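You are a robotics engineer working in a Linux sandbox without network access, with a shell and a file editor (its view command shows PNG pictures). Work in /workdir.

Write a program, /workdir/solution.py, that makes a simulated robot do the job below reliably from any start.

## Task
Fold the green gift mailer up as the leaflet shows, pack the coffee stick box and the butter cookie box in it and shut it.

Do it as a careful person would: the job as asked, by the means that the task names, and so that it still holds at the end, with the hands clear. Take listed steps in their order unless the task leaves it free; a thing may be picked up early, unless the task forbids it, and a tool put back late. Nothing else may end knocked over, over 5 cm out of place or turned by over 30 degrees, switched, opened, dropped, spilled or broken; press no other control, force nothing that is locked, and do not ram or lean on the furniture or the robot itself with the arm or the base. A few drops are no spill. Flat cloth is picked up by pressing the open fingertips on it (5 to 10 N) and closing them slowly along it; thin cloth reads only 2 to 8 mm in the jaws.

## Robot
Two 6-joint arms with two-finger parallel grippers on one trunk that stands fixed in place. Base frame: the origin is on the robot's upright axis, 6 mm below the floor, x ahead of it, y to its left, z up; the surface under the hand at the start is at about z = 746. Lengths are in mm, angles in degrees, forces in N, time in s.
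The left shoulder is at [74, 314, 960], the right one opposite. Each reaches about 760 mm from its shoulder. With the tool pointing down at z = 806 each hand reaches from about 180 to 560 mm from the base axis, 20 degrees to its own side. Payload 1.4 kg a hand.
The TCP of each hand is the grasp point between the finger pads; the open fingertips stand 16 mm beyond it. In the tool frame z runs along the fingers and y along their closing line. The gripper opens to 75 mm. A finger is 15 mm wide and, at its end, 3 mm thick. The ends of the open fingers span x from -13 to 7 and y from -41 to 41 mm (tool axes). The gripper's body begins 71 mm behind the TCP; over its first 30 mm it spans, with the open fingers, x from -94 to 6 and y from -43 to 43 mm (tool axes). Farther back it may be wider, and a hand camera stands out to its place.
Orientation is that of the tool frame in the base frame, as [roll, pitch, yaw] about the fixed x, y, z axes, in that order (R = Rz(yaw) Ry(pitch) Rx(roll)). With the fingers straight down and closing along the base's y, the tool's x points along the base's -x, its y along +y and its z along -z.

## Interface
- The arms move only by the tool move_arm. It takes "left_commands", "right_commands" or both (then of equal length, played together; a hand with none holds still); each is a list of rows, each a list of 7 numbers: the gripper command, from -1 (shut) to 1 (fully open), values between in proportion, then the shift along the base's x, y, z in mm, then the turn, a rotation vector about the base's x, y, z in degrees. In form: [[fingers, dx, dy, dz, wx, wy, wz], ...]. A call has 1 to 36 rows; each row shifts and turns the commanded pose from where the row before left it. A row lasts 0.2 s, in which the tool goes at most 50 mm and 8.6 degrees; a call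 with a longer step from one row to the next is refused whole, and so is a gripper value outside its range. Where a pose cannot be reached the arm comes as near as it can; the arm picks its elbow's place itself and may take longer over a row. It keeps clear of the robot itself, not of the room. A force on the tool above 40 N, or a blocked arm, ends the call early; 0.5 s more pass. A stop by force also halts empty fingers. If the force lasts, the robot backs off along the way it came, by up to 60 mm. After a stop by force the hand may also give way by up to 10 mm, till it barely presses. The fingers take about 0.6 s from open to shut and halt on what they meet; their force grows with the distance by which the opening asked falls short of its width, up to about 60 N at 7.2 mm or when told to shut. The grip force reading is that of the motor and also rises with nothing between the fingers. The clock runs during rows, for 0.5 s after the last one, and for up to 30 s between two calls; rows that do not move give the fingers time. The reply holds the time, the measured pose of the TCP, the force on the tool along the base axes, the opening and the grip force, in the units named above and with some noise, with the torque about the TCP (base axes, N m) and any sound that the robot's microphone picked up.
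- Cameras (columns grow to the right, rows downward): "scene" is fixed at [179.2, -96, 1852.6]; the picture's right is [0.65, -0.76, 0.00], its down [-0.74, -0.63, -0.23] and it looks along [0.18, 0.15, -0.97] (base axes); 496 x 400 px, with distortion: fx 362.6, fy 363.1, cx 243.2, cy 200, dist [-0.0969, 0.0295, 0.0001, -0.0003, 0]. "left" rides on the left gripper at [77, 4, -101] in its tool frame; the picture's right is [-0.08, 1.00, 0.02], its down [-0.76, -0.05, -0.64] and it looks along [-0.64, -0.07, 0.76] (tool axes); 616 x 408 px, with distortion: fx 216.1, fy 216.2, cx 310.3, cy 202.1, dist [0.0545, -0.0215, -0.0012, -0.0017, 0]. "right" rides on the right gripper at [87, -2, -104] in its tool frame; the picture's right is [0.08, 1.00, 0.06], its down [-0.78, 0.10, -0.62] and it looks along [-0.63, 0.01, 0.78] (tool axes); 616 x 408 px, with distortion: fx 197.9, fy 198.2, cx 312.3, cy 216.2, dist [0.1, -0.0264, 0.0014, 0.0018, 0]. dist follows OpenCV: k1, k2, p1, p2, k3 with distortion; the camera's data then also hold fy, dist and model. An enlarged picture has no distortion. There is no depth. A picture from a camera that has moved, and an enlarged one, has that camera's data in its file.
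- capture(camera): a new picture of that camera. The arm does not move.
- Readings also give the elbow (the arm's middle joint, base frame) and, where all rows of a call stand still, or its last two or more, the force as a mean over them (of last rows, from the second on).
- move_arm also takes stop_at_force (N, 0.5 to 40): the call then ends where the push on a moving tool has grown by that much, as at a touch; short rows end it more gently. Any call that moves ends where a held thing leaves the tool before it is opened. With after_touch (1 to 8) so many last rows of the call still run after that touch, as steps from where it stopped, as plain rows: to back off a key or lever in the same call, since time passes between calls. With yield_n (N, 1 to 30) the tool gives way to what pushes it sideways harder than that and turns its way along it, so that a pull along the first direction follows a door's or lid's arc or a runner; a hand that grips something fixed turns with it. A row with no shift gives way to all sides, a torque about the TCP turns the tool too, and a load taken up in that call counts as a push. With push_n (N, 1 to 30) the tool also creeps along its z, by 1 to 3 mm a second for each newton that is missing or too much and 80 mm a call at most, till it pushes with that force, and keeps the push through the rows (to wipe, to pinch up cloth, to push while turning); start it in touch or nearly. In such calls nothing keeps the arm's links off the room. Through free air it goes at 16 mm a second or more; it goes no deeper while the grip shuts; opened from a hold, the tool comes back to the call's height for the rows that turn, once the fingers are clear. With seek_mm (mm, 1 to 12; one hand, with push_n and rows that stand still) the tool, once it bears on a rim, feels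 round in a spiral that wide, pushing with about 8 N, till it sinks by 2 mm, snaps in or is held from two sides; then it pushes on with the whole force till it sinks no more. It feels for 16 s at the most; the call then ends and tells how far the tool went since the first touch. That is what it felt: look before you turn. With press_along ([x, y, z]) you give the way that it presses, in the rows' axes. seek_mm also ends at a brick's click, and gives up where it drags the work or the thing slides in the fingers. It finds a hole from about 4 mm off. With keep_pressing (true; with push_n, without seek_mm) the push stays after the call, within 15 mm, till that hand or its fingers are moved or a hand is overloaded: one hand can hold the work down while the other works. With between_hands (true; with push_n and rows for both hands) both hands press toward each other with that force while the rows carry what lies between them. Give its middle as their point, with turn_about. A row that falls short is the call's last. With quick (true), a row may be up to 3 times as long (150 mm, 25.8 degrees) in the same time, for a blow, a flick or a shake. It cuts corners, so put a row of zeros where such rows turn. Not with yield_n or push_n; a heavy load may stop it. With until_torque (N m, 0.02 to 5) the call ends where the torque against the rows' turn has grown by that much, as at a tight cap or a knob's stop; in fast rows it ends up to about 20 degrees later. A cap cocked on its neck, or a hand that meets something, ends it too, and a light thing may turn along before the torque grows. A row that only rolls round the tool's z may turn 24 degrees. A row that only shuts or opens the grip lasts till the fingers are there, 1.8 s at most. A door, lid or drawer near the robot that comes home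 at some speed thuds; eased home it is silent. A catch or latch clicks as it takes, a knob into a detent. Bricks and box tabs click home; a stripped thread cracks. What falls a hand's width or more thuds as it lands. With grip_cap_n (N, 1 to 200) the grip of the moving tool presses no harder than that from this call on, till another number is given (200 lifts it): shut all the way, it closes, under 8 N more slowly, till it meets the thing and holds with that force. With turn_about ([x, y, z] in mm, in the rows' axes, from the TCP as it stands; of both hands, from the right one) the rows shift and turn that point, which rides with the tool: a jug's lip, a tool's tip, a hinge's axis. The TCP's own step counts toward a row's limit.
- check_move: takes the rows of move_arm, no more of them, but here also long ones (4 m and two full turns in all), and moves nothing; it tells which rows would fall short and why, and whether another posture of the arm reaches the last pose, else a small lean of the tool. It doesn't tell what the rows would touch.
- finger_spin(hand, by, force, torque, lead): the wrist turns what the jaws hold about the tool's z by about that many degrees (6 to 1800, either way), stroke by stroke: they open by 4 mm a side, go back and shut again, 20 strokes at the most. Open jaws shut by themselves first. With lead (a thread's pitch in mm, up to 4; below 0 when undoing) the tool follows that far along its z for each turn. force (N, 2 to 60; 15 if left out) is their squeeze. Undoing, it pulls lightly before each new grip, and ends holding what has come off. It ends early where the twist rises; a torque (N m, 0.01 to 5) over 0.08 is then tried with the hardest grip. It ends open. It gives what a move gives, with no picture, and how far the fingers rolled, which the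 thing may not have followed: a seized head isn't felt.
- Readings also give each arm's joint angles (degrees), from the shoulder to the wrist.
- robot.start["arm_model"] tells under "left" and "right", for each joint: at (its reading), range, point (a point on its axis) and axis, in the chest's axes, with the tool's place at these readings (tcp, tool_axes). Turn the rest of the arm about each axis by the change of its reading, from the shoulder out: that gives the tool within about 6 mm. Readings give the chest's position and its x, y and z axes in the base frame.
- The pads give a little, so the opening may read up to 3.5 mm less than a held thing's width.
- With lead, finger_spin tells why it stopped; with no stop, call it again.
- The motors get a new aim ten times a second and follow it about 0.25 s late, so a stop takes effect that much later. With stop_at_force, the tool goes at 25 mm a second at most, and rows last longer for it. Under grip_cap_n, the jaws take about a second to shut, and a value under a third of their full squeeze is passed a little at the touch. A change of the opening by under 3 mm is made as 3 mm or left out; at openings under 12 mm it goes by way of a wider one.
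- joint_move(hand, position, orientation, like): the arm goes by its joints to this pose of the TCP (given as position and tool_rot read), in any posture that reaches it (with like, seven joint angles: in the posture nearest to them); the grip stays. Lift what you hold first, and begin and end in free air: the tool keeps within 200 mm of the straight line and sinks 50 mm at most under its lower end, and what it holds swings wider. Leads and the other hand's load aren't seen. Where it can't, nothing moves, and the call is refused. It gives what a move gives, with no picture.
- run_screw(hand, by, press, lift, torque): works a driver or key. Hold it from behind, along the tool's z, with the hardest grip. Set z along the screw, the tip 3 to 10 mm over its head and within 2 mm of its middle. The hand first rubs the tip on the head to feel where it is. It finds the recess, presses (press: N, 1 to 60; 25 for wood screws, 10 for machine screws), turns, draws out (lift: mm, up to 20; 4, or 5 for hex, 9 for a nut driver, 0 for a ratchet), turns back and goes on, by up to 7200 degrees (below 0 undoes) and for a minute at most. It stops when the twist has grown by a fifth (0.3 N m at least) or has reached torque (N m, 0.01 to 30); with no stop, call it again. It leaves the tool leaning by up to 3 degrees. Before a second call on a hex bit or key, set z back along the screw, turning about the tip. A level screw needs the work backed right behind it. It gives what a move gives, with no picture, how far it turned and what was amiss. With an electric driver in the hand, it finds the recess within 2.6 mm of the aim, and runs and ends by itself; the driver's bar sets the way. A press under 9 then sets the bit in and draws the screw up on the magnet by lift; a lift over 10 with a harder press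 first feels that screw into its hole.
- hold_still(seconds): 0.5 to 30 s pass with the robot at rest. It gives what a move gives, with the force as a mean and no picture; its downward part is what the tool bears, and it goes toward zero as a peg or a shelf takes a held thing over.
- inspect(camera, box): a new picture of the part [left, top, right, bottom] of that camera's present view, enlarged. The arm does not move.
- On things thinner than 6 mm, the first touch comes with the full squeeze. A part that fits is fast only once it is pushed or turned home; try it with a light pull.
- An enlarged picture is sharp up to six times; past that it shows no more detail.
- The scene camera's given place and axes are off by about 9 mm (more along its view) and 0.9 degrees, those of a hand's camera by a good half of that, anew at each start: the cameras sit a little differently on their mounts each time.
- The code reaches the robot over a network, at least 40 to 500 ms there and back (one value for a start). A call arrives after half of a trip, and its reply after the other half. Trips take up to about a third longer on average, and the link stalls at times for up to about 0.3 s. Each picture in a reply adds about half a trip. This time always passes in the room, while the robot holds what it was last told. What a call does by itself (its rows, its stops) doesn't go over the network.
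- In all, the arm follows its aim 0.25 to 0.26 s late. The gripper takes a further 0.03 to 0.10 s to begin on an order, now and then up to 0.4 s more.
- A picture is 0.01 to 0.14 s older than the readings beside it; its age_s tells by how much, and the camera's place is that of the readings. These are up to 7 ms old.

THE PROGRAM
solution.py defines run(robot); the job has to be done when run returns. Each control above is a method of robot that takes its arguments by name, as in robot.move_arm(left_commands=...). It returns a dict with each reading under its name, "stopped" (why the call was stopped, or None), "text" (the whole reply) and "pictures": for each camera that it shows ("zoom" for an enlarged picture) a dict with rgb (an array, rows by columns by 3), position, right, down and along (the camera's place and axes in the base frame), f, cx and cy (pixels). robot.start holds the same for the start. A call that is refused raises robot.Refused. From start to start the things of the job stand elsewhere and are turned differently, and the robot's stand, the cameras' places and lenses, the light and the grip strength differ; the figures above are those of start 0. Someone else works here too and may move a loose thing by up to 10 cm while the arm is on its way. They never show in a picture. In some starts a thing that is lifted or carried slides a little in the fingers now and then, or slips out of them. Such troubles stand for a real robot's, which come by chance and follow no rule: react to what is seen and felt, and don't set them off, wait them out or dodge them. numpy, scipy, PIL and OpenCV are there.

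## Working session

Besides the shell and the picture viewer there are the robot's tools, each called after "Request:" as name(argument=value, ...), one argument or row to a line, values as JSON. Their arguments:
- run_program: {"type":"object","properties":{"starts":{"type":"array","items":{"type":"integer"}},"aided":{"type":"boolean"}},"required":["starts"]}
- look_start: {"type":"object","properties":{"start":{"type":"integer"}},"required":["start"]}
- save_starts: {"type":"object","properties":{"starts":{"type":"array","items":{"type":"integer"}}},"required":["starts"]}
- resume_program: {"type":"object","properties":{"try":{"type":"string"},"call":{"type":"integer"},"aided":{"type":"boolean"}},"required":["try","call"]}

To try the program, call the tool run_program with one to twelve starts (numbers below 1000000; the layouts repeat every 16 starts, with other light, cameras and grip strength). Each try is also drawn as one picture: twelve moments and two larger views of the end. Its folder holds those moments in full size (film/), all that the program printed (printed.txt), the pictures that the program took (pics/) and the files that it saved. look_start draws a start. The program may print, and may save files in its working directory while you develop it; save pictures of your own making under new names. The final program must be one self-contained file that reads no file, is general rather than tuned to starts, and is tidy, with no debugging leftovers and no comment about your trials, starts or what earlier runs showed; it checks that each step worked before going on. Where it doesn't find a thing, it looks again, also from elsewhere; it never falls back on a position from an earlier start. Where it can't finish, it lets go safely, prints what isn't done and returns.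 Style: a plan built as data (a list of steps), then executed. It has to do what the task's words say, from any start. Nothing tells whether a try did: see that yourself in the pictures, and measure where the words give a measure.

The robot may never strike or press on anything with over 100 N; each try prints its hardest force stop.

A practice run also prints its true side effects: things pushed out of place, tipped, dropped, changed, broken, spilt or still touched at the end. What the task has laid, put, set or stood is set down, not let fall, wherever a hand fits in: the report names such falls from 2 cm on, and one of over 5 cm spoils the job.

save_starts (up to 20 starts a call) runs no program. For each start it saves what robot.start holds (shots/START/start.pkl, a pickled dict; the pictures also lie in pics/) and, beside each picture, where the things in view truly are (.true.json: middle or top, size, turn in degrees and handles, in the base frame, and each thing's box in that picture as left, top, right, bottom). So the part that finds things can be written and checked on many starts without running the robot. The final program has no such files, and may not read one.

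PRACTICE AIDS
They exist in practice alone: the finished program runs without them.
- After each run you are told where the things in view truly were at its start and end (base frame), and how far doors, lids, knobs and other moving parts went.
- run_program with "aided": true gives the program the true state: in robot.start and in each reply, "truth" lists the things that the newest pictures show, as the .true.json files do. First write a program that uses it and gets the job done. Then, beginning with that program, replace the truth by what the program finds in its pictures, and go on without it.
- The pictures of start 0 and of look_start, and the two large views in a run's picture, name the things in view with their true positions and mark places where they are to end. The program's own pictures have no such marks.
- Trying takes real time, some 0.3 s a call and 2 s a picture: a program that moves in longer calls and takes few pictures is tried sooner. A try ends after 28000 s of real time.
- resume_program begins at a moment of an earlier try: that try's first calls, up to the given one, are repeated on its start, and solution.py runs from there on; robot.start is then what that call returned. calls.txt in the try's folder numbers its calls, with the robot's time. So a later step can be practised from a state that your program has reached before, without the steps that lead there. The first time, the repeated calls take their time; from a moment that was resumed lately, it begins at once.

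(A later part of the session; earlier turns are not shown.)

Request:
run_program(
  starts=[208,209,210,211,212,213,214,215,216,217,218,219],
)

```text
start 208: the program ran to its end; ended at 1100 s after 831 calls; force stops 0; side effects: none; picture: runs/067_start208/film.png
truly, at the start (base frame, mm): green gift mailer middle [480.0, 100.0, 747.0], turned -78.0 degrees; coffee stick box middle [521.0, 375.0, 755.0], turned 156.0 degrees; green gift mailer inside top [484.0, 101.0, 749.0], turned -78.0 degrees; butter cookie box middle [474.0, -286.0, 755.0], turned 88.0 degrees; green gift mailer right front ear middle [420.0, -23.0, 747.0], turned to -0.0 degrees (shut 90.0, open 0.0); green gift mailer front wall middle [397.0, 83.0, 747.0], turned to 0.0 degrees (shut 90.0, open 0.0); green gift mailer right wall top middle [511.0, -52.0, 747.0], turned to 0.0 degrees (shut 90.0, open 0.0); green gift mailer right outer wall middle [504.0, -17.0, 747.0], turned to -0.0 degrees (shut 90.0, open 0.0); green gift mailer right inner wall middle [518.0, -85.0, 747.0], turned to 0.0 degrees (shut 90.0, open 0.0); green gift mailer left front ear middle [376.0, 190.0, 747.0], turned to -0.0 degrees (shut 90.0, open 0.0); green gift mailer right back ear middle [584.0, 11.0, 747.0], turned to 0.0 degrees (shut 90.0, open 0.0); green gift mailer back wall middle [564.0, 117.0, 747.0], turned to -0.0 degrees (shut 90.0, open 0.0); green gift mailer left outer wall middle [456.0, 218.0, 747.0], turned to -0.0 degrees (shut 90.0, open 0.0); green gift mailer left inner wall middle [442.0, 285.0, 747.0], turned to 0.0 degrees (shut 90.0, open 0.0); green gift mailer left wall top middle [449.0, 252.0, 747.0], turned to 0.0 degrees (shut 90.0, open 0.0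); green gift mailer right lid wing middle [666.0, 36.0, 747.0], turned to 0.0 degrees (shut 90.0, open 0.0)
truly, at the end (base frame, mm): green gift mailer middle [391.0, -3.0, 747.0], turned -90.0 degrees; coffee stick box middle [403.0, -5.0, 758.0], turned 91.0 degrees; green gift mailer inside top [395.0, -3.0, 749.0], turned -90.0 degrees; butter cookie box middle [403.0, 0.0, 777.0], turned -89.0 degrees; purple station plug middle [552.0, -501.0, 751.0], turned 86.0 degrees; yellow station plug middle [554.0, -466.0, 751.0], turned 86.0 degrees; red station plug middle [557.0, -431.0, 751.0], turned 86.0 degrees; green station plug middle [611.0, 460.0, 751.0], turned -75.0 degrees; blue station plug middle [617.0, 521.0, 751.0], turned -95.0 degrees; green gift mailer left wall top middle [390.0, 82.0, 811.0], turned to 83.1 degrees (shut 90.0, open 0.0); green gift mailer right wall top middle [392.0, -88.0, 811.0], turned to 80.9 degrees (shut 90.0, open 0.0); green gift mailer left outer wall middle [390.0, 86.0, 779.0], turned to 89.6 degrees (shut 90.0, open 0.0); green gift mailer left inner wall middle [390.0, 78.0, 780.0], turned to 96.2 degrees (shut 90.0, open 0.0); green gift mailer right outer wall middle [392.0, -91.0, 779.0], turned to 89.6 degrees (shut 90.0, open 0.0)
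truly, parts that move: green gift mailer right front ear turns from 90 (shut) to 0 (open) degrees: -0 at the start, -69.7 to 158.4 on the way, 89.6 at the end; green gift mailer front wall turns from 90 (shut) to 0 (open) degrees: 0 at the start, 0 to 158.5 on the way, 89.3 at the end; green gift mailer right wall top turns from 90 (shut) to 0 (open) degrees: 0 at the start, -0.1 to 99.1 on the way, 80.9 at the end; green gift mailer right outer wall turns from 90 (shut) to 0 (open) degrees: -0 at the start, -0 to 90.4 on the way, 89.6 at the end; green gift mailer right inner wall turns from 90 (shut) to 0 (open) degrees: 0 at the start, 0 to 108.7 on the way, 98.3 at the end; green gift mailer left front ear turns from 90 (shut) to 0 (open) degrees: -0 at the start, -69.7 to 157.1 on the way, 89.5 at the end; green gift mailer right back ear turns from 90 (shut) to 0 (open) degrees: 0 at the start, 0 to 157.5 on the way, 89.5 at the end; green gift mailer back wall turns from 90 (shut) to 0 (open) degrees: -0 at the start, -0.1 to 91.2 on the way, 91.1 at the end
The mailer is folded, packed and shut.

start 209: the program ran to its end; ended at 1215 s after 860 calls; force stops 0; side effects: none; picture: runs/067_start209/film.png
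truly, at the start (base frame, mm): green gift mailer middle [332.0, 165.0, 749.0], turned -98.0 degrees; coffee stick box middle [378.0, 493.0, 757.0], turned -121.0 degrees; green gift mailer inside top [336.0, 165.0, 750.0], turned -98.0 degrees; butter cookie box middle [423.0, -134.0, 757.0], turned 26.0 degrees; green gift mailer right inner wall middle [308.0, -22.0, 749.0], turned to 0.0 degrees (shut 90.0, open 0.0); green gift mailer right wall top middle [312.0, 12.0, 749.0], turned to 0.0 degrees (shut 90.0, open 0.0); green gift mailer right outer wall middle [317.0, 46.0, 749.0], turned to -0.0 degrees (shut 90.0, open 0.0); green gift mailer right front ear middle [235.0, 69.0, 749.0], turned to -0.0 degrees (shut 90.0, open 0.0); green gift mailer right back ear middle [401.0, 47.0, 749.0], turned to 0.0 degrees (shut 90.0, open 0.0); green gift mailer left front ear middle [263.0, 284.0, 749.0], turned to -0.0 degrees (shut 90.0, open 0.0); green gift mailer left inner wall middle [357.0, 353.0, 749.0], turned to 0.0 degrees (shut 90.0, open 0.0); green gift mailer left wall top middle [353.0, 319.0, 749.0], turned to 0.0 degrees (shut 90.0, open 0.0); green gift mailer left outer wall middle [348.0, 284.0, 749.0], turned to -0.0 degrees (shut 90.0, open 0.0); green gift mailer front wall middle [248.0, 177.0, 749.0], turned to 0.0 degrees (shut 90.0, open 0.0); green gift mailer right lid wing middle [487.0, 44.0, 749.0], turned to 0.0 degrees (shut 90.0, open 0.0); green gift mailer back wall middle [417.0, 154.0, 749.0], turned to -0.0 degrees (shut 90.0, open 0.0)
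truly, at the end (base frame, mm): green gift mailer middle [391.0, 9.0, 749.0], turned -87.0 degrees; coffee stick box middle [400.0, 11.0, 760.0], turned 94.0 degrees; green gift mailer inside top [395.0, 9.0, 750.0], turned -87.0 degrees; butter cookie box middle [398.0, 8.0, 779.0], turned 94.0 degrees; green station plug middle [428.0, 643.0, 753.0], turned 142.0 degrees; blue station plug middle [390.0, 686.0, 752.0], turned -80.0 degrees; purple station plug middle [575.0, -337.0, 752.0], turned 100.0 degrees; yellow station plug middle [569.0, -303.0, 752.0], turned 100.0 degrees; red station plug middle [563.0, -268.0, 752.0], turned 100.0 degrees; green gift mailer right wall top middle [396.0, -77.0, 812.0], turned to 80.8 degrees (shut 90.0, open 0.0); green gift mailer right outer wall middle [396.0, -80.0, 780.0], turned to 89.6 degrees (shut 90.0, open 0.0); green gift mailer right inner wall middle [396.0, -73.0, 782.0], turned to 98.5 degrees (shut 90.0, open 0.0); green gift mailer right lid wing middle [397.0, -67.0, 786.0], turned to 93.3 degrees (shut 90.0, open 0.0)
truly, parts that move: green gift mailer right inner wall turns from 90 (shut) to 0 (open) degrees: 0 at the start, 0 to 108.2 on the way, 98.5 at the end; green gift mailer right wall top turns from 90 (shut) to 0 (open) degrees: 0 at the start, -0.1 to 99.3 on the way, 80.8 at the end; green gift mailer right outer wall turns from 90 (shut) to 0 (open) degrees: -0 at the start, -0 to 90.4 on the way, 89.6 at the end; green gift mailer right front ear turns from 90 (shut) to 0 (open) degrees: -0 at the start, -69 to 157.6 on the way, 89.6 at the end; green gift mailer right back ear turns from 90 (shut) to 0 (open) degrees: 0 at the start, 0 to 155.2 on the way, 89.5 at the end; green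 gift mailer left front ear turns from 90 (shut) to 0 (open) degrees: -0 at the start, -69 to 156.9 on the way, 89.5 at the end; green gift mailer left inner wall turns from 90 (shut) to 0 (open) degrees: 0 at the start, 0 to 106.9 on the way, 97.9 at the end; green gift mailer left wall top turns from 90 (shut) to 0 (open) degrees: 0 at the start, -0.1 to 99.2 on the way, 81.4 at the end
The mailer is folded, packed and shut.

start 210: the program ran to its end; ended at 1434 s after 937 calls; force stops 0; side effects: none; picture: runs/067_start210/film.png
truly, at the start (base frame, mm): green gift mailer middle [324.0, 22.0, 738.0], turned -109.0 degrees; coffee stick box middle [399.0, 351.0, 746.0], turned 67.0 degrees; green gift mailer inside top [327.0, 21.0, 740.0], turned -109.0 degrees; butter cookie box middle [390.0, -252.0, 746.0], turned 15.0 degrees; green gift mailer left inner wall middle [385.0, 201.0, 738.0], turned to 0.0 degrees (shut 90.0, open 0.0); green gift mailer left wall top middle [374.0, 169.0, 738.0], turned to 0.0 degrees (shut 90.0, open 0.0); green gift mailer left front ear middle [279.0, 152.0, 738.0], turned to -0.0 degrees (shut 90.0, open 0.0); green gift mailer left outer wall middle [363.0, 136.0, 738.0], turned to -0.0 degrees (shut 90.0, open 0.0); green gift mailer right outer wall middle [285.0, -91.0, 738.0], turned to -0.0 degrees (shut 90.0, open 0.0); green gift mailer right wall top middle [274.0, -124.0, 738.0], turned to 0.0 degrees (shut 90.0, open 0.0); green gift mailer right front ear middle [209.0, -53.0, 738.0], turned to -0.0 degrees (shut 90.0, open 0.0); green gift mailer right inner wall middle [262.0, -157.0, 738.0], turned to 0.0 degrees (shut 90.0, open 0.0); green gift mailer right back ear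 middle [368.0, -108.0, 738.0], turned to 0.0 degrees (shut 90.0, open 0.0); green gift mailer left back ear middle [438.0, 98.0, 738.0], turned to 0.0 degrees (shut 90.0, open 0.0); green gift mailer front wall middle [243.0, 50.0, 738.0], turned to 0.0 degrees (shut 90.0, open 0.0); green gift mailer back wall middle [405.0, -5.0, 738.0], turned to -0.0 degrees (shut 90.0, open 0.0)
truly, at the end (base frame, mm): green gift mailer middle [389.0, 3.0, 738.0], turned -91.0 degrees; coffee stick box middle [397.0, 1.0, 749.0], turned -91.0 degrees; green gift mailer inside top [393.0, 3.0, 740.0], turned -91.0 degrees; butter cookie box middle [399.0, 3.0, 768.0], turned 90.0 degrees; yellow station plug middle [414.0, -490.0, 742.0], turned 83.0 degrees; red station plug middle [418.0, -455.0, 742.0], turned 83.0 degrees; purple station plug middle [409.0, -524.0, 742.0], turned 83.0 degrees; blue station plug middle [549.0, 543.0, 742.0], turned -128.0 degrees; green station plug middle [545.0, 418.0, 743.0], turned 92.0 degrees; green gift mailer right wall top middle [388.0, -82.0, 802.0], turned to 80.6 degrees (shut 90.0, open 0.0); green gift mailer right outer wall middle [388.0, -86.0, 770.0], turned to 89.6 degrees (shut 90.0, open 0.0); green gift mailer right inner wall middle [388.0, -78.0, 772.0], turned to 98.7 degrees (shut 90.0, open 0.0); green gift mailer left wall top middle [390.0, 88.0, 802.0], turned to 79.4 degrees (shut 90.0, open 0.0); green gift mailer right lid wing middle [389.0, -72.0, 776.0], turned to 95.7 degrees (shut 90.0, open 0.0)
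truly, parts that move: green gift mailer left inner wall turns from 90 (shut) to 0 (open) degrees: 0 at the start, 0 to 110.3 on the way, 99.9 at the end; green gift mailer left wall top turns from 90 (shut) to 0 (open) degrees: 0 at the start, -0.1 to 80.5 on the way, 79.4 at the end; green gift mailer left front ear turns from 90 (shut) to 0 (open) degrees: -0 at the start, -68.9 to 157.1 on the way, 89.5 at the end; green gift mailer left outer wall turns from 90 (shut) to 0 (open) degrees: -0 at the start, -0 to 90.4 on the way, 89.7 at the end; green gift mailer right outer wall turns from 90 (shut) to 0 (open) degrees: -0 at the start, -0 to 90.4 on the way, 89.6 at the end; green gift mailer right wall top turns from 90 (shut) to 0 (open) degrees: 0 at the start, -0.1 to 99.2 on the way, 80.6 at the end; green gift mailer right front ear turns from 90 (shut) to 0 (open) degrees: -0 at the start, -68.9 to 158.4 on the way, 89.5 at the end; green gift mailer right inner wall turns from 90 (shut) to 0 (open) degrees: 0 at the start, 0 to 108.6 on the way, 98.7 at the end
Trouble: the tabs of the left side wall did not click
Trouble: the tabs of the left side wall did not click
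The mailer is folded, packed and shut.

start 211: the program ran to its end; ended at 1307 s after 897 calls; force stops 0; side effects: none; picture: runs/067_start211/film.png
truly, at the start (base frame, mm): green gift mailer middle [380.0, 197.0, 740.0], turned -83.0 degrees; coffee stick box middle [462.0, 466.0, 748.0], turned -170.0 degrees; green gift mailer inside top [384.0, 197.0, 741.0], turned -83.0 degrees; butter cookie box middle [526.0, -121.0, 748.0], turned 44.0 degrees; green gift mailer left front ear middle [284.0, 295.0, 740.0], turned to -0.0 degrees (shut 90.0, open 0.0); green gift mailer left outer wall middle [366.0, 316.0, 740.0], turned to -0.0 degrees (shut 90.0, open 0.0); green gift mailer left wall top middle [362.0, 350.0, 740.0], turned to 0.0 degrees (shut 90.0, open 0.0); green gift mailer left inner wall middle [358.0, 384.0, 740.0], turned to 0.0 degrees (shut 90.0, open 0.0); green gift mailer front wall middle [295.0, 187.0, 740.0], turned to 0.0 degrees (shut 90.0, open 0.0); green gift mailer left back ear middle [451.0, 314.0, 740.0], turned to 0.0 degrees (shut 90.0, open 0.0); green gift mailer back wall middle [465.0, 207.0, 740.0], turned to -0.0 degrees (shut 90.0, open 0.0); green gift mailer right front ear middle [309.0, 79.0, 740.0], turned to -0.0 degrees (shut 90.0, open 0.0); green gift mailer left lid wing middle [537.0, 316.0, 740.0], turned to 0.0 degrees (shut 90.0, open 0.0); yellow station plug middle [611.0, -332.0, 744.0], turned 97.0 degrees; red station plug middle [607.0, -297.0, 744.0], turned 97.0 degrees; purple station plug middle [615.0, -367.0, 744.0], turned 97.0 degrees
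truly, at the end (base frame, mm): green gift mailer middle [386.0, -2.0, 740.0], turned -90.0 degrees; coffee stick box middle [396.0, -3.0, 751.0], turned -91.0 degrees; green gift mailer inside top [390.0, -2.0, 741.0], turned -90.0 degrees; butter cookie box middle [393.0, -2.0, 770.0], turned 90.0 degrees; blue station plug middle [489.0, 665.0, 744.0], turned -83.0 degrees; green station plug middle [522.0, 623.0, 744.0], turned 148.0 degrees; green gift mailer right wall top middle [385.0, -87.0, 803.0], turned to 82.2 degrees (shut 90.0, open 0.0); purple station plug middle [615.0, -367.0, 744.0], turned 97.0 degrees; green gift mailer right outer wall middle [385.0, -90.0, 772.0], turned to 89.6 degrees (shut 90.0, open 0.0); yellow station plug middle [611.0, -332.0, 744.0], turned 97.0 degrees; green gift mailer right inner wall middle [385.0, -83.0, 773.0], turned to 97.1 degrees (shut 90.0, open 0.0); red station plug middle [607.0, -297.0, 744.0], turned 97.0 degrees; green gift mailer right lid wing middle [386.0, -77.0, 777.0], turned to 95.6 degrees (shut 90.0, open 0.0); green gift mailer left wall top middle [386.0, 83.0, 803.0], turned to 81.8 degrees (shut 90.0, open 0.0)
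truly, parts that move: green gift mailer left front ear turns from 90 (shut) to 0 (open) degrees: -0 at the start, -70.6 to 157.2 on the way, 89.5 at the end; green gift mailer left outer wall turns from 90 (shut) to 0 (open) degrees: -0 at the start, -0 to 90.4 on the way, 89.6 at the end; green gift mailer left wall top turns from 90 (shut) to 0 (open) degrees: 0 at the start, -0.1 to 99.3 on the way, 81.8 at the end; green gift mailer left inner wall turns from 90 (shut) to 0 (open) degrees: 0 at the start, 0 to 110.4 on the way, 97.5 at the end; green gift mailer front wall turns from 90 (shut) to 0 (open) degrees: 0 at the start, 0 to 158.8 on the way, 89.3 at the end; green gift mailer left back ear turns from 90 (shut) to 0 (open) degrees: 0 at the start, 0 to 155.9 on the way, 89.5 at the end; green gift mailer back wall turns from 90 (shut) to 0 (open) degrees: -0 at the start, -0.1 to 91.2 on the way, 91 at the end; green gift mailer right front ear turns from 90 (shut) to 0 (open) degrees: -0 at the start, -70.6 to 156.7 on the way, 89.6 at the end
The mailer is folded, packed and shut.

start 212: the program ran to its end; ended at 1034 s after 838 calls; force stops 0; side effects: none; picture: runs/067_start212/film.png
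truly, at the start (base frame, mm): green gift mailer middle [328.0, 38.0, 740.0], turned -90.0 degrees; coffee stick box middle [492.0, 309.0, 748.0], turned 90.0 degrees; green gift mailer inside top [332.0, 38.0, 742.0], turned -90.0 degrees; butter cookie box middle [367.0, -337.0, 748.0], turned 21.0 degrees; green gift mailer right wall top middle [329.0, -117.0, 740.0], turned to 0.0 degrees (shut 90.0, open 0.0); green gift mailer right inner wall middle [329.0, -151.0, 740.0], turned to 0.0 degrees (shut 90.0, open 0.0); green gift mailer right outer wall middle [329.0, -82.0, 740.0], turned to -0.0 degrees (shut 90.0, open 0.0); green gift mailer right front ear middle [244.0, -71.0, 740.0], turned to -0.0 degrees (shut 90.0, open 0.0); green gift mailer right back ear middle [413.0, -70.0, 740.0], turned to 0.0 degrees (shut 90.0, open 0.0); green gift mailer left outer wall middle [328.0, 158.0, 740.0], turned to -0.0 degrees (shut 90.0, open 0.0); green gift mailer left front ear middle [244.0, 147.0, 740.0], turned to -0.0 degrees (shut 90.0, open 0.0); green gift mailer left wall top middle [328.0, 193.0, 740.0], turned to 0.0 degrees (shut 90.0, open 0.0); green gift mailer left inner wall middle [328.0, 227.0, 740.0], turned to 0.0 degrees (shut 90.0, open 0.0); green gift mailer front wall middle [243.0, 38.0, 740.0], turned to 0.0 degrees (shut 90.0, open 0.0); green gift mailer left back ear middle [412.0, 147.0, 740.0], turned to 0.0 degrees (shut 90.0, open 0.0); green gift mailer back wall middle [414.0, 38.0, 740.0], turned to -0.0 degrees (shut 90.0, open 0.0)
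truly, at the end (base frame, mm): green gift mailer middle [390.0, 5.0, 740.0], turned -89.0 degrees; coffee stick box middle [398.0, 9.0, 751.0], turned 90.0 degrees; green gift mailer inside top [394.0, 5.0, 742.0], turned -89.0 degrees; butter cookie box middle [398.0, 4.0, 770.0], turned 91.0 degrees; yellow station plug middle [384.0, -510.0, 744.0], turned 80.0 degrees; red station plug middle [390.0, -476.0, 744.0], turned 80.0 degrees; purple station plug middle [378.0, -545.0, 744.0], turned 80.0 degrees; green station plug middle [553.0, 442.0, 745.0], turned -99.0 degrees; blue station plug middle [586.0, 533.0, 744.0], turned -156.0 degrees; green gift mailer right wall top middle [391.0, -80.0, 804.0], turned to 81.3 degrees (shut 90.0, open 0.0); green gift mailer left wall top middle [389.0, 90.0, 804.0], turned to 81.3 degrees (shut 90.0, open 0.0); green gift mailer left front ear middle [358.0, 90.0, 771.0], turned to 89.5 degrees (shut 90.0, open 0.0); green gift mailer right outer wall middle [391.0, -83.0, 772.0], turned to 89.6 degrees (shut 90.0, open 0.0)
truly, parts that move: green gift mailer right wall top turns from 90 (shut) to 0 (open) degrees: 0 at the start, -0.1 to 99.2 on the way, 81.3 at the end; green gift mailer right inner wall turns from 90 (shut) to 0 (open) degrees: 0 at the start, 0 to 106.6 on the way, 98 at the end; green gift mailer right outer wall turns from 90 (shut) to 0 (open) degrees: -0 at the start, -0 to 90.4 on the way, 89.6 at the end; green gift mailer right front ear turns from 90 (shut) to 0 (open) degrees: -0 at the start, -37.5 to 156.7 on the way, 89.5 at the end; green gift mailer right back ear turns from 90 (shut) to 0 (open) degrees: 0 at the start, 0 to 154.4 on the way, 89.5 at the end; green gift mailer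 left outer wall turns from 90 (shut) to 0 (open) degrees: -0 at the start, -0 to 90.4 on the way, 89.6 at the end; green gift mailer left front ear turns from 90 (shut) to 0 (open) degrees: -0 at the start, -37.5 to 156.8 on the way, 89.5 at the end; green gift mailer left wall top turns from 90 (shut) to 0 (open) degrees: 0 at the start, -0.1 to 99.5 on the way, 81.3 at the end
The mailer is folded, packed and shut.

start 213: the program ran to its end; ended at 1218 s after 862 calls; force stops 0; side effects: none; picture: runs/067_start213/film.png
truly, at the start (base frame, mm): green gift mailer middle [351.0, 111.0, 746.0], turned -69.0 degrees; coffee stick box middle [424.0, 396.0, 754.0], turned 29.0 degrees; green gift mailer inside top [355.0, 113.0, 748.0], turned -69.0 degrees; butter cookie box middle [546.0, -198.0, 754.0], turned 129.0 degrees; green station plug middle [421.0, 545.0, 751.0], turned -82.0 degrees; blue station plug middle [409.0, 594.0, 750.0], turned -107.0 degrees; green gift mailer left inner wall middle [282.0, 288.0, 746.0], turned to 0.0 degrees (shut 90.0, open 0.0); green gift mailer left wall top middle [295.0, 256.0, 746.0], turned to 0.0 degrees (shut 90.0, open 0.0); green gift mailer left outer wall middle [307.0, 223.0, 746.0], turned to -0.0 degrees (shut 90.0, open 0.0); red station plug middle [622.0, -346.0, 750.0], turned 103.0 degrees; green gift mailer left back ear middle [390.0, 243.0, 746.0], turned to 0.0 degrees (shut 90.0, open 0.0); yellow station plug middle [630.0, -380.0, 750.0], turned 103.0 degrees; green gift mailer left front ear middle [233.0, 182.0, 746.0], turned to -0.0 degrees (shut 90.0, open 0.0); purple station plug middle [639.0, -414.0, 750.0], turned 103.0 degrees; green gift mailer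 right inner wall middle [420.0, -65.0, 746.0], turned to 0.0 degrees (shut 90.0, open 0.0); green gift mailer left lid wing middle [473.0, 266.0, 746.0], turned to 0.0 degrees (shut 90.0, open 0.0)
truly, at the end (base frame, mm): green gift mailer middle [382.0, 0.0, 746.0], turned -91.0 degrees; coffee stick box middle [396.0, 0.0, 757.0], turned -91.0 degrees; green gift mailer inside top [386.0, -1.0, 748.0], turned -91.0 degrees; green station plug middle [421.0, 545.0, 751.0], turned -82.0 degrees; blue station plug middle [409.0, 594.0, 750.0], turned -107.0 degrees; purple station plug middle [639.0, -414.0, 750.0], turned 103.0 degrees; yellow station plug middle [630.0, -380.0, 750.0], turned 103.0 degrees; red station plug middle [622.0, -346.0, 750.0], turned 103.0 degrees; green gift mailer right wall top middle [380.0, -86.0, 810.0], turned to 82.7 degrees (shut 90.0, open 0.0); green gift mailer right outer wall middle [380.0, -89.0, 778.0], turned to 89.6 degrees (shut 90.0, open 0.0); green gift mailer right back ear middle [410.0, -86.0, 776.0], turned to 89.5 degrees (shut 90.0, open 0.0); green gift mailer right inner wall middle [380.0, -82.0, 779.0], turned to 96.6 degrees (shut 90.0, open 0.0); green gift mailer right lid wing middle [382.0, -75.0, 784.0], turned to 95.0 degrees (shut 90.0, open 0.0); green gift mailer left wall top middle [385.0, 85.0, 810.0], turned to 81.6 degrees (shut 90.0, open 0.0); green station lead middle [630.0, 555.0, 747.0]
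truly, parts that move: green gift mailer left inner wall turns from 90 (shut) to 0 (open) degrees: 0 at the start, 0 to 106.6 on the way, 97.7 at the end; green gift mailer left wall top turns from 90 (shut) to 0 (open) degrees: 0 at the start, -0.1 to 99.2 on the way, 81.6 at the end; green gift mailer left outer wall turns from 90 (shut) to 0 (open) degrees: -0 at the start, -0.1 to 90.4 on the way, 89.6 at the end; green gift mailer left back ear turns from 90 (shut) to 0 (open) degrees: 0 at the start, 0 to 154.6 on the way, 89.5 at the end; green gift mailer left front ear turns from 90 (shut) to 0 (open) degrees: -0 at the start, -73 to 157.6 on the way, 89.5 at the end; green gift mailer right inner wall turns from 90 (shut) to 0 (open) degrees: 0 at the start, 0 to 112 on the way, 96.6 at the end; green gift mailer left lid wing turns from 90 (shut) to 0 (open) degrees: 0 at the start, -0.9 to 167.5 on the way, 95.3 at the end; green gift mailer lid turns from 90 (shut) to 0 (open) degrees: -0 at the start, -1.4 to 91.5 on the way, 91.4 at the end
The mailer is folded, packed and shut.

start 214: the program ran to its end; ended at 1057 s after 858 calls; force stops 0; side effects: none; picture: runs/067_start214/film.png
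truly, at the start (base frame, mm): green gift mailer middle [420.0, 94.0, 749.0], turned -83.0 degrees; coffee stick box middle [431.0, 354.0, 757.0], turned 154.0 degrees; green gift mailer inside top [424.0, 94.0, 750.0], turned -83.0 degrees; butter cookie box middle [317.0, -341.0, 757.0], turned 35.0 degrees; green gift mailer right front ear middle [350.0, -24.0, 749.0], turned to -0.0 degrees (shut 90.0, open 0.0); green gift mailer right wall top middle [439.0, -60.0, 749.0], turned to 0.0 degrees (shut 90.0, open 0.0); green gift mailer right inner wall middle [443.0, -94.0, 749.0], turned to 0.0 degrees (shut 90.0, open 0.0); green gift mailer right outer wall middle [435.0, -25.0, 749.0], turned to -0.0 degrees (shut 90.0, open 0.0); green gift mailer front wall middle [336.0, 83.0, 749.0], turned to 0.0 degrees (shut 90.0, open 0.0); green gift mailer right back ear middle [517.0, -4.0, 749.0], turned to 0.0 degrees (shut 90.0, open 0.0); green gift mailer back wall middle [505.0, 104.0, 749.0], turned to -0.0 degrees (shut 90.0, open 0.0); green gift mailer left inner wall middle [397.0, 282.0, 749.0], turned to 0.0 degrees (shut 90.0, open 0.0); green gift mailer left front ear middle [324.0, 192.0, 749.0], turned to -0.0 degrees (shut 90.0, open 0.0); green gift mailer right lid wing middle [601.0, 15.0, 749.0], turned to 0.0 degrees (shut 90.0, open 0.0); green gift mailer left wall top middle [401.0, 248.0, 749.0], turned to 0.0 degrees (shut 90.0, open 0.0); green gift mailer left outer wall middle [406.0, 213.0, 749.0], turned to -0.0 degrees (shut 90.0, open 0.0)
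truly, at the end (base frame, mm): green gift mailer middle [390.0, 5.0, 749.0], turned -90.0 degrees; coffee stick box middle [400.0, 6.0, 760.0], turned 90.0 degrees; green gift mailer inside top [394.0, 5.0, 750.0], turned -90.0 degrees; butter cookie box middle [400.0, 5.0, 779.0], turned 90.0 degrees; yellow station plug middle [359.0, -499.0, 753.0], turned 77.0 degrees; red station plug middle [367.0, -465.0, 753.0], turned 77.0 degrees; purple station plug middle [351.0, -533.0, 753.0], turned 77.0 degrees; green station plug middle [577.0, 445.0, 753.0], turned -106.0 degrees; blue station plug middle [586.0, 479.0, 753.0], turned -103.0 degrees; green gift mailer right wall top middle [390.0, -80.0, 812.0], turned to 82.1 degrees (shut 90.0, open 0.0); green gift mailer left wall top middle [390.0, 91.0, 812.0], turned to 81.3 degrees (shut 90.0, open 0.0); green gift mailer right outer wall middle [390.0, -83.0, 780.0], turned to 89.6 degrees (shut 90.0, open 0.0)
truly, parts that move: green gift mailer right front ear turns from 90 (shut) to 0 (open) degrees: -0 at the start, -68.5 to 157.7 on the way, 89.5 at the end; green gift mailer right wall top turns from 90 (shut) to 0 (open) degrees: 0 at the start, -0.1 to 99.1 on the way, 82.1 at the end; green gift mailer right inner wall turns from 90 (shut) to 0 (open) degrees: 0 at the start, 0 to 108.3 on the way, 97.2 at the end; green gift mailer right outer wall turns from 90 (shut) to 0 (open) degrees: -0 at the start, -0.7 to 90.4 on the way, 89.6 at the end; green gift mailer front wall turns from 90 (shut) to 0 (open) degrees: 0 at the start, 0 to 158.2 on the way, 89.3 at the end; green gift mailer right back ear turns from 90 (shut) to 0 (open) degrees: 0 at the start, 0 to 153.3 on the way, 89.5 at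 the end; green gift mailer back wall turns from 90 (shut) to 0 (open) degrees: -0 at the start, -0 to 91.2 on the way, 91.1 at the end; green gift mailer left inner wall turns from 90 (shut) to 0 (open) degrees: 0 at the start, 0 to 108.5 on the way, 98 at the end
Trouble: the coffee stick box is not where it was
The mailer is folded, packed and shut.

start 215: the program ran to its end; ended at 77 s after 82 calls; force stops 0; side effects: none; picture: runs/067_start215/film.png
truly, at the start (base frame, mm): green gift mailer middle [476.0, 193.0, 747.0], turned -77.0 degrees; coffee stick box middle [549.0, 512.0, 755.0], turned 91.0 degrees; green gift mailer inside top [480.0, 194.0, 748.0], turned -77.0 degrees; butter cookie box middle [535.0, -143.0, 755.0], turned -154.0 degrees; green gift mailer left inner wall middle [435.0, 377.0, 747.0], turned to 0.0 degrees (shut 90.0, open 0.0); green gift mailer left front ear middle [370.0, 280.0, 747.0], turned to -0.0 degrees (shut 90.0, open 0.0); green gift mailer left wall top middle [442.0, 344.0, 747.0], turned to 0.0 degrees (shut 90.0, open 0.0); green gift mailer left outer wall middle [450.0, 310.0, 747.0], turned to -0.0 degrees (shut 90.0, open 0.0); yellow station plug middle [690.0, -316.0, 750.0], turned 98.0 degrees; purple station plug middle [695.0, -351.0, 750.0], turned 98.0 degrees; red station plug middle [685.0, -281.0, 750.0], turned 98.0 degrees
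truly, at the end (base frame, mm): green gift mailer middle [476.0, 193.0, 747.0], turned -77.0 degrees; coffee stick box middle [549.0, 512.0, 755.0], turned 91.0 degrees; green gift mailer inside top [480.0, 194.0, 748.0], turned -77.0 degrees; butter cookie box middle [535.0, -143.0, 755.0], turned -154.0 degrees; green gift mailer left inner wall middle [435.0, 377.0, 747.0], turned to 0.0 degrees (shut 90.0, open 0.0); green gift mailer left front ear middle [370.0, 280.0, 747.0], turned to -0.0 degrees (shut 90.0, open 0.0); green gift mailer left wall top middle [442.0, 344.0, 747.0], turned to 0.0 degrees (shut 90.0, open 0.0); green gift mailer left outer wall middle [450.0, 310.0, 747.0], turned to -0.0 degrees (shut 90.0, open 0.0); green gift mailer left back ear middle [534.0, 317.0, 747.0], turned to 0.0 degrees (shut 90.0, open 0.0); green gift mailer front wall middle [393.0, 174.0, 747.0], turned to 0.0 degrees (shut 90.0, open 0.0); green station plug middle [579.0, 611.0, 750.0], turned 127.0 degrees; blue station plug middle [552.0, 724.0, 750.0], turned -99.0 degrees; green gift mailer left lid wing middle [620.0, 328.0, 747.0], turned to 0.0 degrees (shut 90.0, open 0.0)
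truly, parts that move: green gift mailer left inner wall turns from 90 (shut) to 0 (open) degrees: 0 at the start, 0 to 0 on the way, 0 at the end; green gift mailer left front ear turns from 90 (shut) to 0 (open) degrees: -0 at the start, -0 to -0 on the way, -0 at the end; green gift mailer left wall top turns from 90 (shut) to 0 (open) degrees: 0 at the start, 0 to 0 on the way, 0 at the end; green gift mailer left outer wall turns from 90 (shut) to 0 (open) degrees: -0 at the start, -0 to -0 on the way, -0 at the end; green gift mailer left back ear turns from 90 (shut) to 0 (open) degrees: 0 at the start, 0 to 0 on the way, 0 at the end; green gift mailer left lid wing turns from 90 (shut) to 0 (open) degrees: 0 at the start, 0 to 0 on the way, 0 at the end; green gift mailer front wall turns from 90 (shut) to 0 (open) degrees: 0 at the start, 0 to 0 on the way, 0 at the end; green gift mailer back wall turns from 90 (shut) to 0 (open) degrees: -0 at the start, -0 to -0 on the way, -0 at the end
Not done: find the left fingertips in their camera; find the right fingertips in their camera; find the blank; get to know the left arm; get to know the right arm; survey the table; get the coffee box out of the way; get the cookie box out of the way; slide the blank before the robot; calibrate the left arm; calibrate the right arm; lift the edge of the left back ear; lift the edge of the right back ear; lift the edge of the front wall; fold the front wall up; fold the left front ear in; fold the right front ear in; fold the left back ear in; fold the right back ear in; set the front wall upright; straighten the blank; raise and lock the left side wall; raise and lock the right side wall; straighten the tray; pack the coffee box; pack the cookie box; straighten the full tray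; fold the lid's left wing; fold the lid's right wing; fold the tuck flap; shut the lid; take the hands away

start 216: the program ran to its end; ended at 1138 s after 853 calls; force stops 0; side effects: none; picture: runs/067_start216/film.png
truly, at the start (base frame, mm): green gift mailer middle [474.0, 123.0, 734.0], turned -90.0 degrees; coffee stick box middle [491.0, 416.0, 742.0], turned -50.0 degrees; green gift mailer inside top [478.0, 123.0, 735.0], turned -90.0 degrees; butter cookie box middle [354.0, -275.0, 742.0], turned 48.0 degrees; green gift mailer left front ear middle [390.0, 231.0, 734.0], turned to -0.0 degrees (shut 90.0, open 0.0); green gift mailer front wall middle [389.0, 123.0, 734.0], turned to 0.0 degrees (shut 90.0, open 0.0); green gift mailer right front ear middle [391.0, 14.0, 734.0], turned to -0.0 degrees (shut 90.0, open 0.0); green gift mailer left outer wall middle [474.0, 243.0, 734.0], turned to -0.0 degrees (shut 90.0, open 0.0); green gift mailer left wall top middle [474.0, 278.0, 734.0], turned to 0.0 degrees (shut 90.0, open 0.0); green gift mailer left inner wall middle [474.0, 312.0, 734.0], turned to 0.0 degrees (shut 90.0, open 0.0); green gift mailer right wall top middle [475.0, -32.0, 734.0], turned to 0.0 degrees (shut 90.0, open 0.0); green gift mailer right inner wall middle [475.0, -66.0, 734.0], turned to 0.0 degrees (shut 90.0, open 0.0); green gift mailer right outer wall middle [475.0, 3.0, 734.0], turned to -0.0 degrees (shut 90.0, open 0.0); green gift mailer left back ear middle [558.0, 232.0, 734.0], turned to 0.0 degrees (shut 90.0, open 0.0); green gift mailer back wall middle [560.0, 124.0, 734.0], turned to -0.0 degrees (shut 90.0, open 0.0); green gift mailer right back ear middle [559.0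, 15.0, 734.0], turned to 0.0 degrees (shut 90.0, open 0.0)
truly, at the end (base frame, mm): green gift mailer middle [391.0, 2.0, 734.0], turned -91.0 degrees; coffee stick box middle [402.0, 3.0, 745.0], turned -90.0 degrees; green gift mailer inside top [395.0, 2.0, 735.0], turned -91.0 degrees; butter cookie box middle [400.0, 1.0, 764.0], turned 90.0 degrees; purple station plug middle [525.0, -482.0, 738.0], turned 88.0 degrees; yellow station plug middle [527.0, -447.0, 738.0], turned 88.0 degrees; red station plug middle [528.0, -412.0, 738.0], turned 88.0 degrees; green station plug middle [581.0, 491.0, 738.0], turned 95.0 degrees; blue station plug middle [581.0, 624.0, 738.0], turned -124.0 degrees; green gift mailer right wall top middle [390.0, -83.0, 798.0], turned to 81.6 degrees (shut 90.0, open 0.0); green gift mailer right outer wall middle [390.0, -87.0, 766.0], turned to 89.6 degrees (shut 90.0, open 0.0); green gift mailer right inner wall middle [390.0, -80.0, 767.0], turned to 97.7 degrees (shut 90.0, open 0.0)
truly, parts that move: green gift mailer left front ear turns from 90 (shut) to 0 (open) degrees: -0 at the start, -71.5 to 157.7 on the way, 89.5 at the end; green gift mailer front wall turns from 90 (shut) to 0 (open) degrees: 0 at the start, 0 to 159.1 on the way, 89.3 at the end; green gift mailer right front ear turns from 90 (shut) to 0 (open) degrees: -0 at the start, -71.5 to 157.6 on the way, 89.5 at the end; green gift mailer left outer wall turns from 90 (shut) to 0 (open) degrees: -0 at the start, -0.3 to 90.4 on the way, 89.6 at the end; green gift mailer left wall top turns from 90 (shut) to 0 (open) degrees: 0 at the start, -0.1 to 99.3 on the way, 81.8 at the end; green gift mailer left inner wall turns from 90 (shut) to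 0 (open) degrees: 0 at the start, 0 to 105.1 on the way, 97.5 at the end; green gift mailer right wall top turns from 90 (shut) to 0 (open) degrees: 0 at the start, -0.1 to 99.5 on the way, 81.6 at the end; green gift mailer right inner wall turns from 90 (shut) to 0 (open) degrees: 0 at the start, 0 to 108.7 on the way, 97.7 at the end
The mailer is folded, packed and shut.

start 217: the program ran to its end; ended at 1169 s after 836 calls; force stops 0; side effects: none; picture: runs/067_start217/film.png
truly, at the start (base frame, mm): green gift mailer middle [396.0, -95.0, 751.0], turned -136.0 degrees; coffee stick box middle [444.0, 147.0, 759.0], turned -47.0 degrees; green gift mailer inside top [399.0, -98.0, 753.0], turned -136.0 degrees; butter cookie box middle [293.0, -418.0, 759.0], turned 104.0 degrees; green gift mailer front wall middle [337.0, -33.0, 751.0], turned to 0.0 degrees (shut 90.0, open 0.0); green gift mailer right inner wall middle [260.0, -226.0, 751.0], turned to 0.0 degrees (shut 90.0, open 0.0); green gift mailer right wall top middle [285.0, -202.0, 751.0], turned to 0.0 degrees (shut 90.0, open 0.0); green gift mailer right front ear middle [260.0, -110.0, 751.0], turned to -0.0 degrees (shut 90.0, open 0.0); green gift mailer right outer wall middle [310.0, -178.0, 751.0], turned to -0.0 degrees (shut 90.0, open 0.0); green gift mailer right back ear middle [377.0, -231.0, 751.0], turned to 0.0 degrees (shut 90.0, open 0.0); green gift mailer left front ear middle [416.0, 41.0, 751.0], turned to -0.0 degrees (shut 90.0, open 0.0); green gift mailer right lid wing middle [442.0, -286.0, 751.0], turned to 0.0 degrees (shut 90.0, open 0.0); green gift mailer back wall middle [456.0, -156.0, 751.0], turned to -0.0 degrees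 (shut 90.0, open 0.0); green gift mailer left outer wall middle [483.0, -11.0, 751.0], turned to -0.0 degrees (shut 90.0, open 0.0); green gift mailer left wall top middle [508.0, 13.0, 751.0], turned to 0.0 degrees (shut 90.0, open 0.0); green gift mailer lid middle [514.0, -217.0, 751.0], turned to -0.0 degrees (shut 90.0, open 0.0)
truly, at the end (base frame, mm): green gift mailer middle [391.0, -6.0, 751.0], turned -88.0 degrees; coffee stick box middle [401.0, -5.0, 762.0], turned -89.0 degrees; green gift mailer inside top [395.0, -6.0, 753.0], turned -88.0 degrees; butter cookie box middle [402.0, -5.0, 781.0], turned -88.0 degrees; red station plug middle [379.0, -618.0, 755.0], turned 78.0 degrees; yellow station plug middle [371.0, -652.0, 755.0], turned 78.0 degrees; purple station plug middle [364.0, -687.0, 755.0], turned 78.0 degrees; green station plug middle [568.0, 294.0, 756.0], turned 78.0 degrees; blue station plug middle [583.0, 311.0, 755.0], turned -110.0 degrees; green gift mailer left wall top middle [388.0, 79.0, 815.0], turned to 81.9 degrees (shut 90.0, open 0.0); green gift mailer left outer wall middle [388.0, 82.0, 783.0], turned to 89.6 degrees (shut 90.0, open 0.0); green gift mailer left inner wall middle [389.0, 75.0, 784.0], turned to 97.4 degrees (shut 90.0, open 0.0); green gift mailer left lid wing middle [390.0, 69.0, 789.0], turned to 94.8 degrees (shut 90.0, open 0.0)
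truly, parts that move: green gift mailer front wall turns from 90 (shut) to 0 (open) degrees: 0 at the start, 0 to 159.3 on the way, 89.3 at the end; green gift mailer right inner wall turns from 90 (shut) to 0 (open) degrees: 0 at the start, 0 to 109 on the way, 98.3 at the end; green gift mailer right wall top turns from 90 (shut) to 0 (open) degrees: 0 at the start, -0.1 to 99.3 on the way, 81 at the end; green gift mailer right front ear turns from 90 (shut) to 0 (open) degrees: -0 at the start, -72 to 157.6 on the way, 89.6 at the end; green gift mailer right outer wall turns from 90 (shut) to 0 (open) degrees: -0 at the start, -0 to 90.4 on the way, 89.6 at the end; green gift mailer right back ear turns from 90 (shut) to 0 (open) degrees: 0 at the start, 0 to 157.7 on the way, 89.5 at the end; green gift mailer left front ear turns from 90 (shut) to 0 (open) degrees: -0 at the start, -72 to 157.9 on the way, 89.5 at the end; green gift mailer right lid wing turns from 90 (shut) to 0 (open) degrees: 0 at the start, -0.3 to 165.6 on the way, 93.6 at the end
The mailer is folded, packed and shut.

start 218: the program ran to its end; ended at 1270 s after 799 calls; force stops 0; side effects: none; picture: runs/067_start218/film.png
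truly, at the start (base frame, mm): green gift mailer middle [347.0, -35.0, 750.0], turned -77.0 degrees; coffee stick box middle [418.0, 221.0, 758.0], turned 95.0 degrees; green gift mailer inside top [351.0, -34.0, 751.0], turned -77.0 degrees; butter cookie box middle [390.0, -391.0, 758.0], turned 34.0 degrees; green gift mailer left outer wall middle [321.0, 82.0, 750.0], turned to -0.0 degrees (shut 90.0, open 0.0); green gift mailer left wall top middle [313.0, 116.0, 750.0], turned to 0.0 degrees (shut 90.0, open 0.0); green gift mailer right inner wall middle [389.0, -219.0, 750.0], turned to 0.0 degrees (shut 90.0, open 0.0); green gift mailer left inner wall middle [306.0, 150.0, 750.0], turned to 0.0 degrees (shut 90.0, open 0.0); green gift mailer right wall top middle [382.0, -186.0, 750.0], turned to 0.0 degrees (shut 90.0, open 0.0); green gift mailer left back ear middle [405.0, 90.0, 750.0], turned to 0.0 degrees (shut 90.0, open 0.0); green gift mailer right outer wall middle [374.0, -152.0, 750.0], turned to -0.0 degrees (shut 90.0, open 0.0); green gift mailer left front ear middle [241.0, 53.0, 750.0], turned to -0.0 degrees (shut 90.0, open 0.0); green gift mailer right front ear middle [289.0, -159.0, 750.0], turned to -0.0 degrees (shut 90.0, open 0.0); green gift mailer right back ear middle [453.0, -122.0, 750.0], turned to 0.0 degrees (shut 90.0, open 0.0); green gift mailer back wall middle [431.0, -16.0, 750.0], turned to -0.0 degrees (shut 90.0, open 0.0); green gift mailer front wall middle [264.0, -54.0, 750.0], turned to 0.0 degrees (shut 90.0, open 0.0)
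truly, at the end (base frame, mm): green gift mailer middle [392.0, 3.0, 750.0], turned -90.0 degrees; coffee stick box middle [402.0, 2.0, 761.0], turned 90.0 degrees; green gift mailer inside top [396.0, 3.0, 751.0], turned -90.0 degrees; butter cookie box middle [400.0, 3.0, 780.0], turned 90.0 degrees; red station plug middle [476.0, -535.0, 753.0], turned 87.0 degrees; yellow station plug middle [475.0, -570.0, 753.0], turned 87.0 degrees; purple station plug middle [473.0, -605.0, 753.0], turned 87.0 degrees; green station plug middle [513.0, 373.0, 753.0], turned 94.0 degrees; blue station plug middle [573.0, 472.0, 753.0], turned -152.0 degrees; green gift mailer right wall top middle [392.0, -82.0, 813.0], turned to 81.8 degrees (shut 90.0, open 0.0); green gift mailer right outer wall middle [392.0, -85.0, 781.0], turned to 89.6 degrees (shut 90.0, open 0.0); green gift mailer right inner wall middle [392.0, -78.0, 783.0], turned to 97.5 degrees (shut 90.0, open 0.0); green gift mailer right lid wing middle [393.0, -72.0, 787.0], turned to 95.1 degrees (shut 90.0, open 0.0)
truly, parts that move: green gift mailer left outer wall turns from 90 (shut) to 0 (open) degrees: -0 at the start, -0 to 90.4 on the way, 89.6 at the end; green gift mailer left wall top turns from 90 (shut) to 0 (open) degrees: 0 at the start, -0.1 to 99.1 on the way, 81.8 at the end; green gift mailer right inner wall turns from 90 (shut) to 0 (open) degrees: 0 at the start, 0 to 108.5 on the way, 97.5 at the end; green gift mailer left inner wall turns from 90 (shut) to 0 (open) degrees: 0 at the start, 0 to 107 on the way, 97.4 at the end; green gift mailer right wall top turns from 90 (shut) to 0 (open) degrees: 0 at the start, -0.1 to 99.2 on the way, 81.8 at the end; green gift mailer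 left back ear turns from 90 (shut) to 0 (open) degrees: 0 at the start, 0 to 155 on the way, 89.5 at the end; green gift mailer right outer wall turns from 90 (shut) to 0 (open) degrees: -0 at the start, -0.4 to 90.5 on the way, 89.6 at the end; green gift mailer left front ear turns from 90 (shut) to 0 (open) degrees: -0 at the start, -68.6 to 156.8 on the way, 89.5 at the end
The mailer is folded, packed and shut.

start 219: the program ran to its end; ended at 1136 s after 884 calls; force stops 0; side effects: none; picture: runs/067_start219/film.png
truly, at the start (base frame, mm): green gift mailer middle [467.0, 121.0, 732.0], turned -53.0 degrees; coffee stick box middle [461.0, 444.0, 740.0], turned 5.0 degrees; green gift mailer inside top [470.0, 123.0, 734.0], turned -53.0 degrees; butter cookie box middle [624.0, -179.0, 740.0], turned 99.0 degrees; blue station plug middle [534.0, 612.0, 736.0], turned -82.0 degrees; green station plug middle [585.0, 536.0, 736.0], turned 158.0 degrees; green gift mailer left inner wall middle [354.0, 272.0, 732.0], turned to 0.0 degrees (shut 90.0, open 0.0); yellow station plug middle [712.0, -377.0, 736.0], turned 100.0 degrees; purple station plug middle [718.0, -411.0, 736.0], turned 100.0 degrees; red station plug middle [706.0, -342.0, 736.0], turned 100.0 degrees; green gift mailer left wall top middle [374.0, 245.0, 732.0], turned to 0.0 degrees (shut 90.0, open 0.0); green gift mailer left back ear middle [469.0, 258.0, 732.0], turned to 0.0 degrees (shut 90.0, open 0.0); green gift mailer left outer wall middle [395.0, 217.0, 732.0], turned to -0.0 degrees (shut 90.0, open 0.0); green gift mailer left lid wing middle [543.0, 302.0, 732.0], turned to 0.0 degrees (shut 90.0, open 0.0)
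truly, at the end (base frame, mm): green gift mailer middle [434.0, 20.0, 732.0], turned -86.0 degrees; coffee stick box middle [443.0, 20.0, 743.0], turned -86.0 degrees; green gift mailer inside top [438.0, 20.0, 734.0], turned -86.0 degrees; butter cookie box middle [443.0, 19.0, 762.0], turned -85.0 degrees; blue station plug middle [534.0, 612.0, 736.0], turned -82.0 degrees; green station plug middle [585.0, 536.0, 736.0], turned 158.0 degrees; green gift mailer left wall top middle [427.0, 105.0, 796.0], turned to 83.0 degrees (shut 90.0, open 0.0); green gift mailer left outer wall middle [427.0, 108.0, 764.0], turned to 89.6 degrees (shut 90.0, open 0.0); green gift mailer left inner wall middle [428.0, 101.0, 765.0], turned to 96.3 degrees (shut 90.0, open 0.0); green gift mailer left lid wing middle [429.0, 95.0, 770.0], turned to 94.8 degrees (shut 90.0, open 0.0)
truly, parts that move: green gift mailer left inner wall turns from 90 (shut) to 0 (open) degrees: 0 at the start, 0 to 109.4 on the way, 96.3 at the end; green gift mailer left wall top turns from 90 (shut) to 0 (open) degrees: 0 at the start, -0.2 to 99.2 on the way, 83 at the end; green gift mailer left back ear turns from 90 (shut) to 0 (open) degrees: 0 at the start, 0 to 156 on the way, 89.5 at the end; green gift mailer left outer wall turns from 90 (shut) to 0 (open) degrees: -0 at the start, -0.5 to 90.4 on the way, 89.6 at the end; green gift mailer left lid wing turns from 90 (shut) to 0 (open) degrees: 0 at the start, 0 to 167.5 on the way, 94.8 at the end; green gift mailer lid turns from 90 (shut) to 0 (open) degrees: -0 at the start, -0.8 to 91.4 on the way, 91.3 at the end; green gift mailer left front ear turns from 90 (shut) to 0 (open) degrees: -0 at the start, -71.9 to 157.3 on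 the way, 89.5 at the end; green gift mailer back wall turns from 90 (shut) to 0 (open) degrees: -0 at the start, -0.1 to 91.2 on the way, 91.1 at the end
The mailer is folded, packed and shut.
```

```bash
cd /workdir; ls runs/067_start215 runs/067_start215/pics | head -70; cat v.py; grep -n "click" runs/067_start210/calls.txt | head; head -5 runs/067_start210/calls.txt | cut -c1-300
```

```text
runs/067_start215:
calls.txt
film
film.png
pics
printed.txt
solution.py

runs/067_start215/pics:
000_left.json
000_left.png
000_right.json
000_right.png
000_scene.json
000_scene.png
003_zoom.json
003_zoom.png
007_zoom.json
007_zoom.png
010_zoom.json
010_zoom.png
014_zoom.json
014_zoom.png
017_zoom.json
017_zoom.png
021_zoom.json
021_zoom.png
024_zoom.json
024_zoom.png
028_zoom.json
028_zoom.png
031_zoom.json
031_zoom.png
035_zoom.json
035_zoom.png
038_zoom.json
038_zoom.png
042_zoom.json
042_zoom.png
045_zoom.json
045_zoom.png
049_zoom.json
049_zoom.png
052_zoom.json
052_zoom.png
056_zoom.json
056_zoom.png
059_zoom.json
059_zoom.png
063_zoom.json
063_zoom.png
066_zoom.json
066_zoom.png
070_zoom.json
070_zoom.png
073_zoom.json
073_zoom.png
077_zoom.json
077_zoom.png
080_zoom.json
080_zoom.png
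084_zoom.json
084_zoom.png
087_zoom.json
087_zoom.png
091_zoom.json
091_zoom.png
094_zoom.json
094_zoom.png
# v.py NCOL WIDTH RUN:n[,n..][:cam] ...  pictures recorded at these calls
exec(open('/workdir/dev/lg.py').read())
ims,L=[],[]
for a in sys.argv[3:]:
    r,ns,*c=a.split(':')
    for e in log(r):
        if str(e['n']) in ns.split(',') or e['tag'] in ns.split(','):
            for k,d in enumerate(e['views']):
                if not c or str(k) in c[0]: ims.append(bright(unpackview(d).rgb)); L.append(f"{r.split('start')[1]} {e['n']} {e['tag']}")
sheet(ims,int(sys.argv[1]),int(sys.argv[2]),labels=L)
1 2.6 s move_arm
2 3.9 s hold_still
3 4.2 s inspect
4 6.0 s move_arm
5 7.3 s hold_still
```

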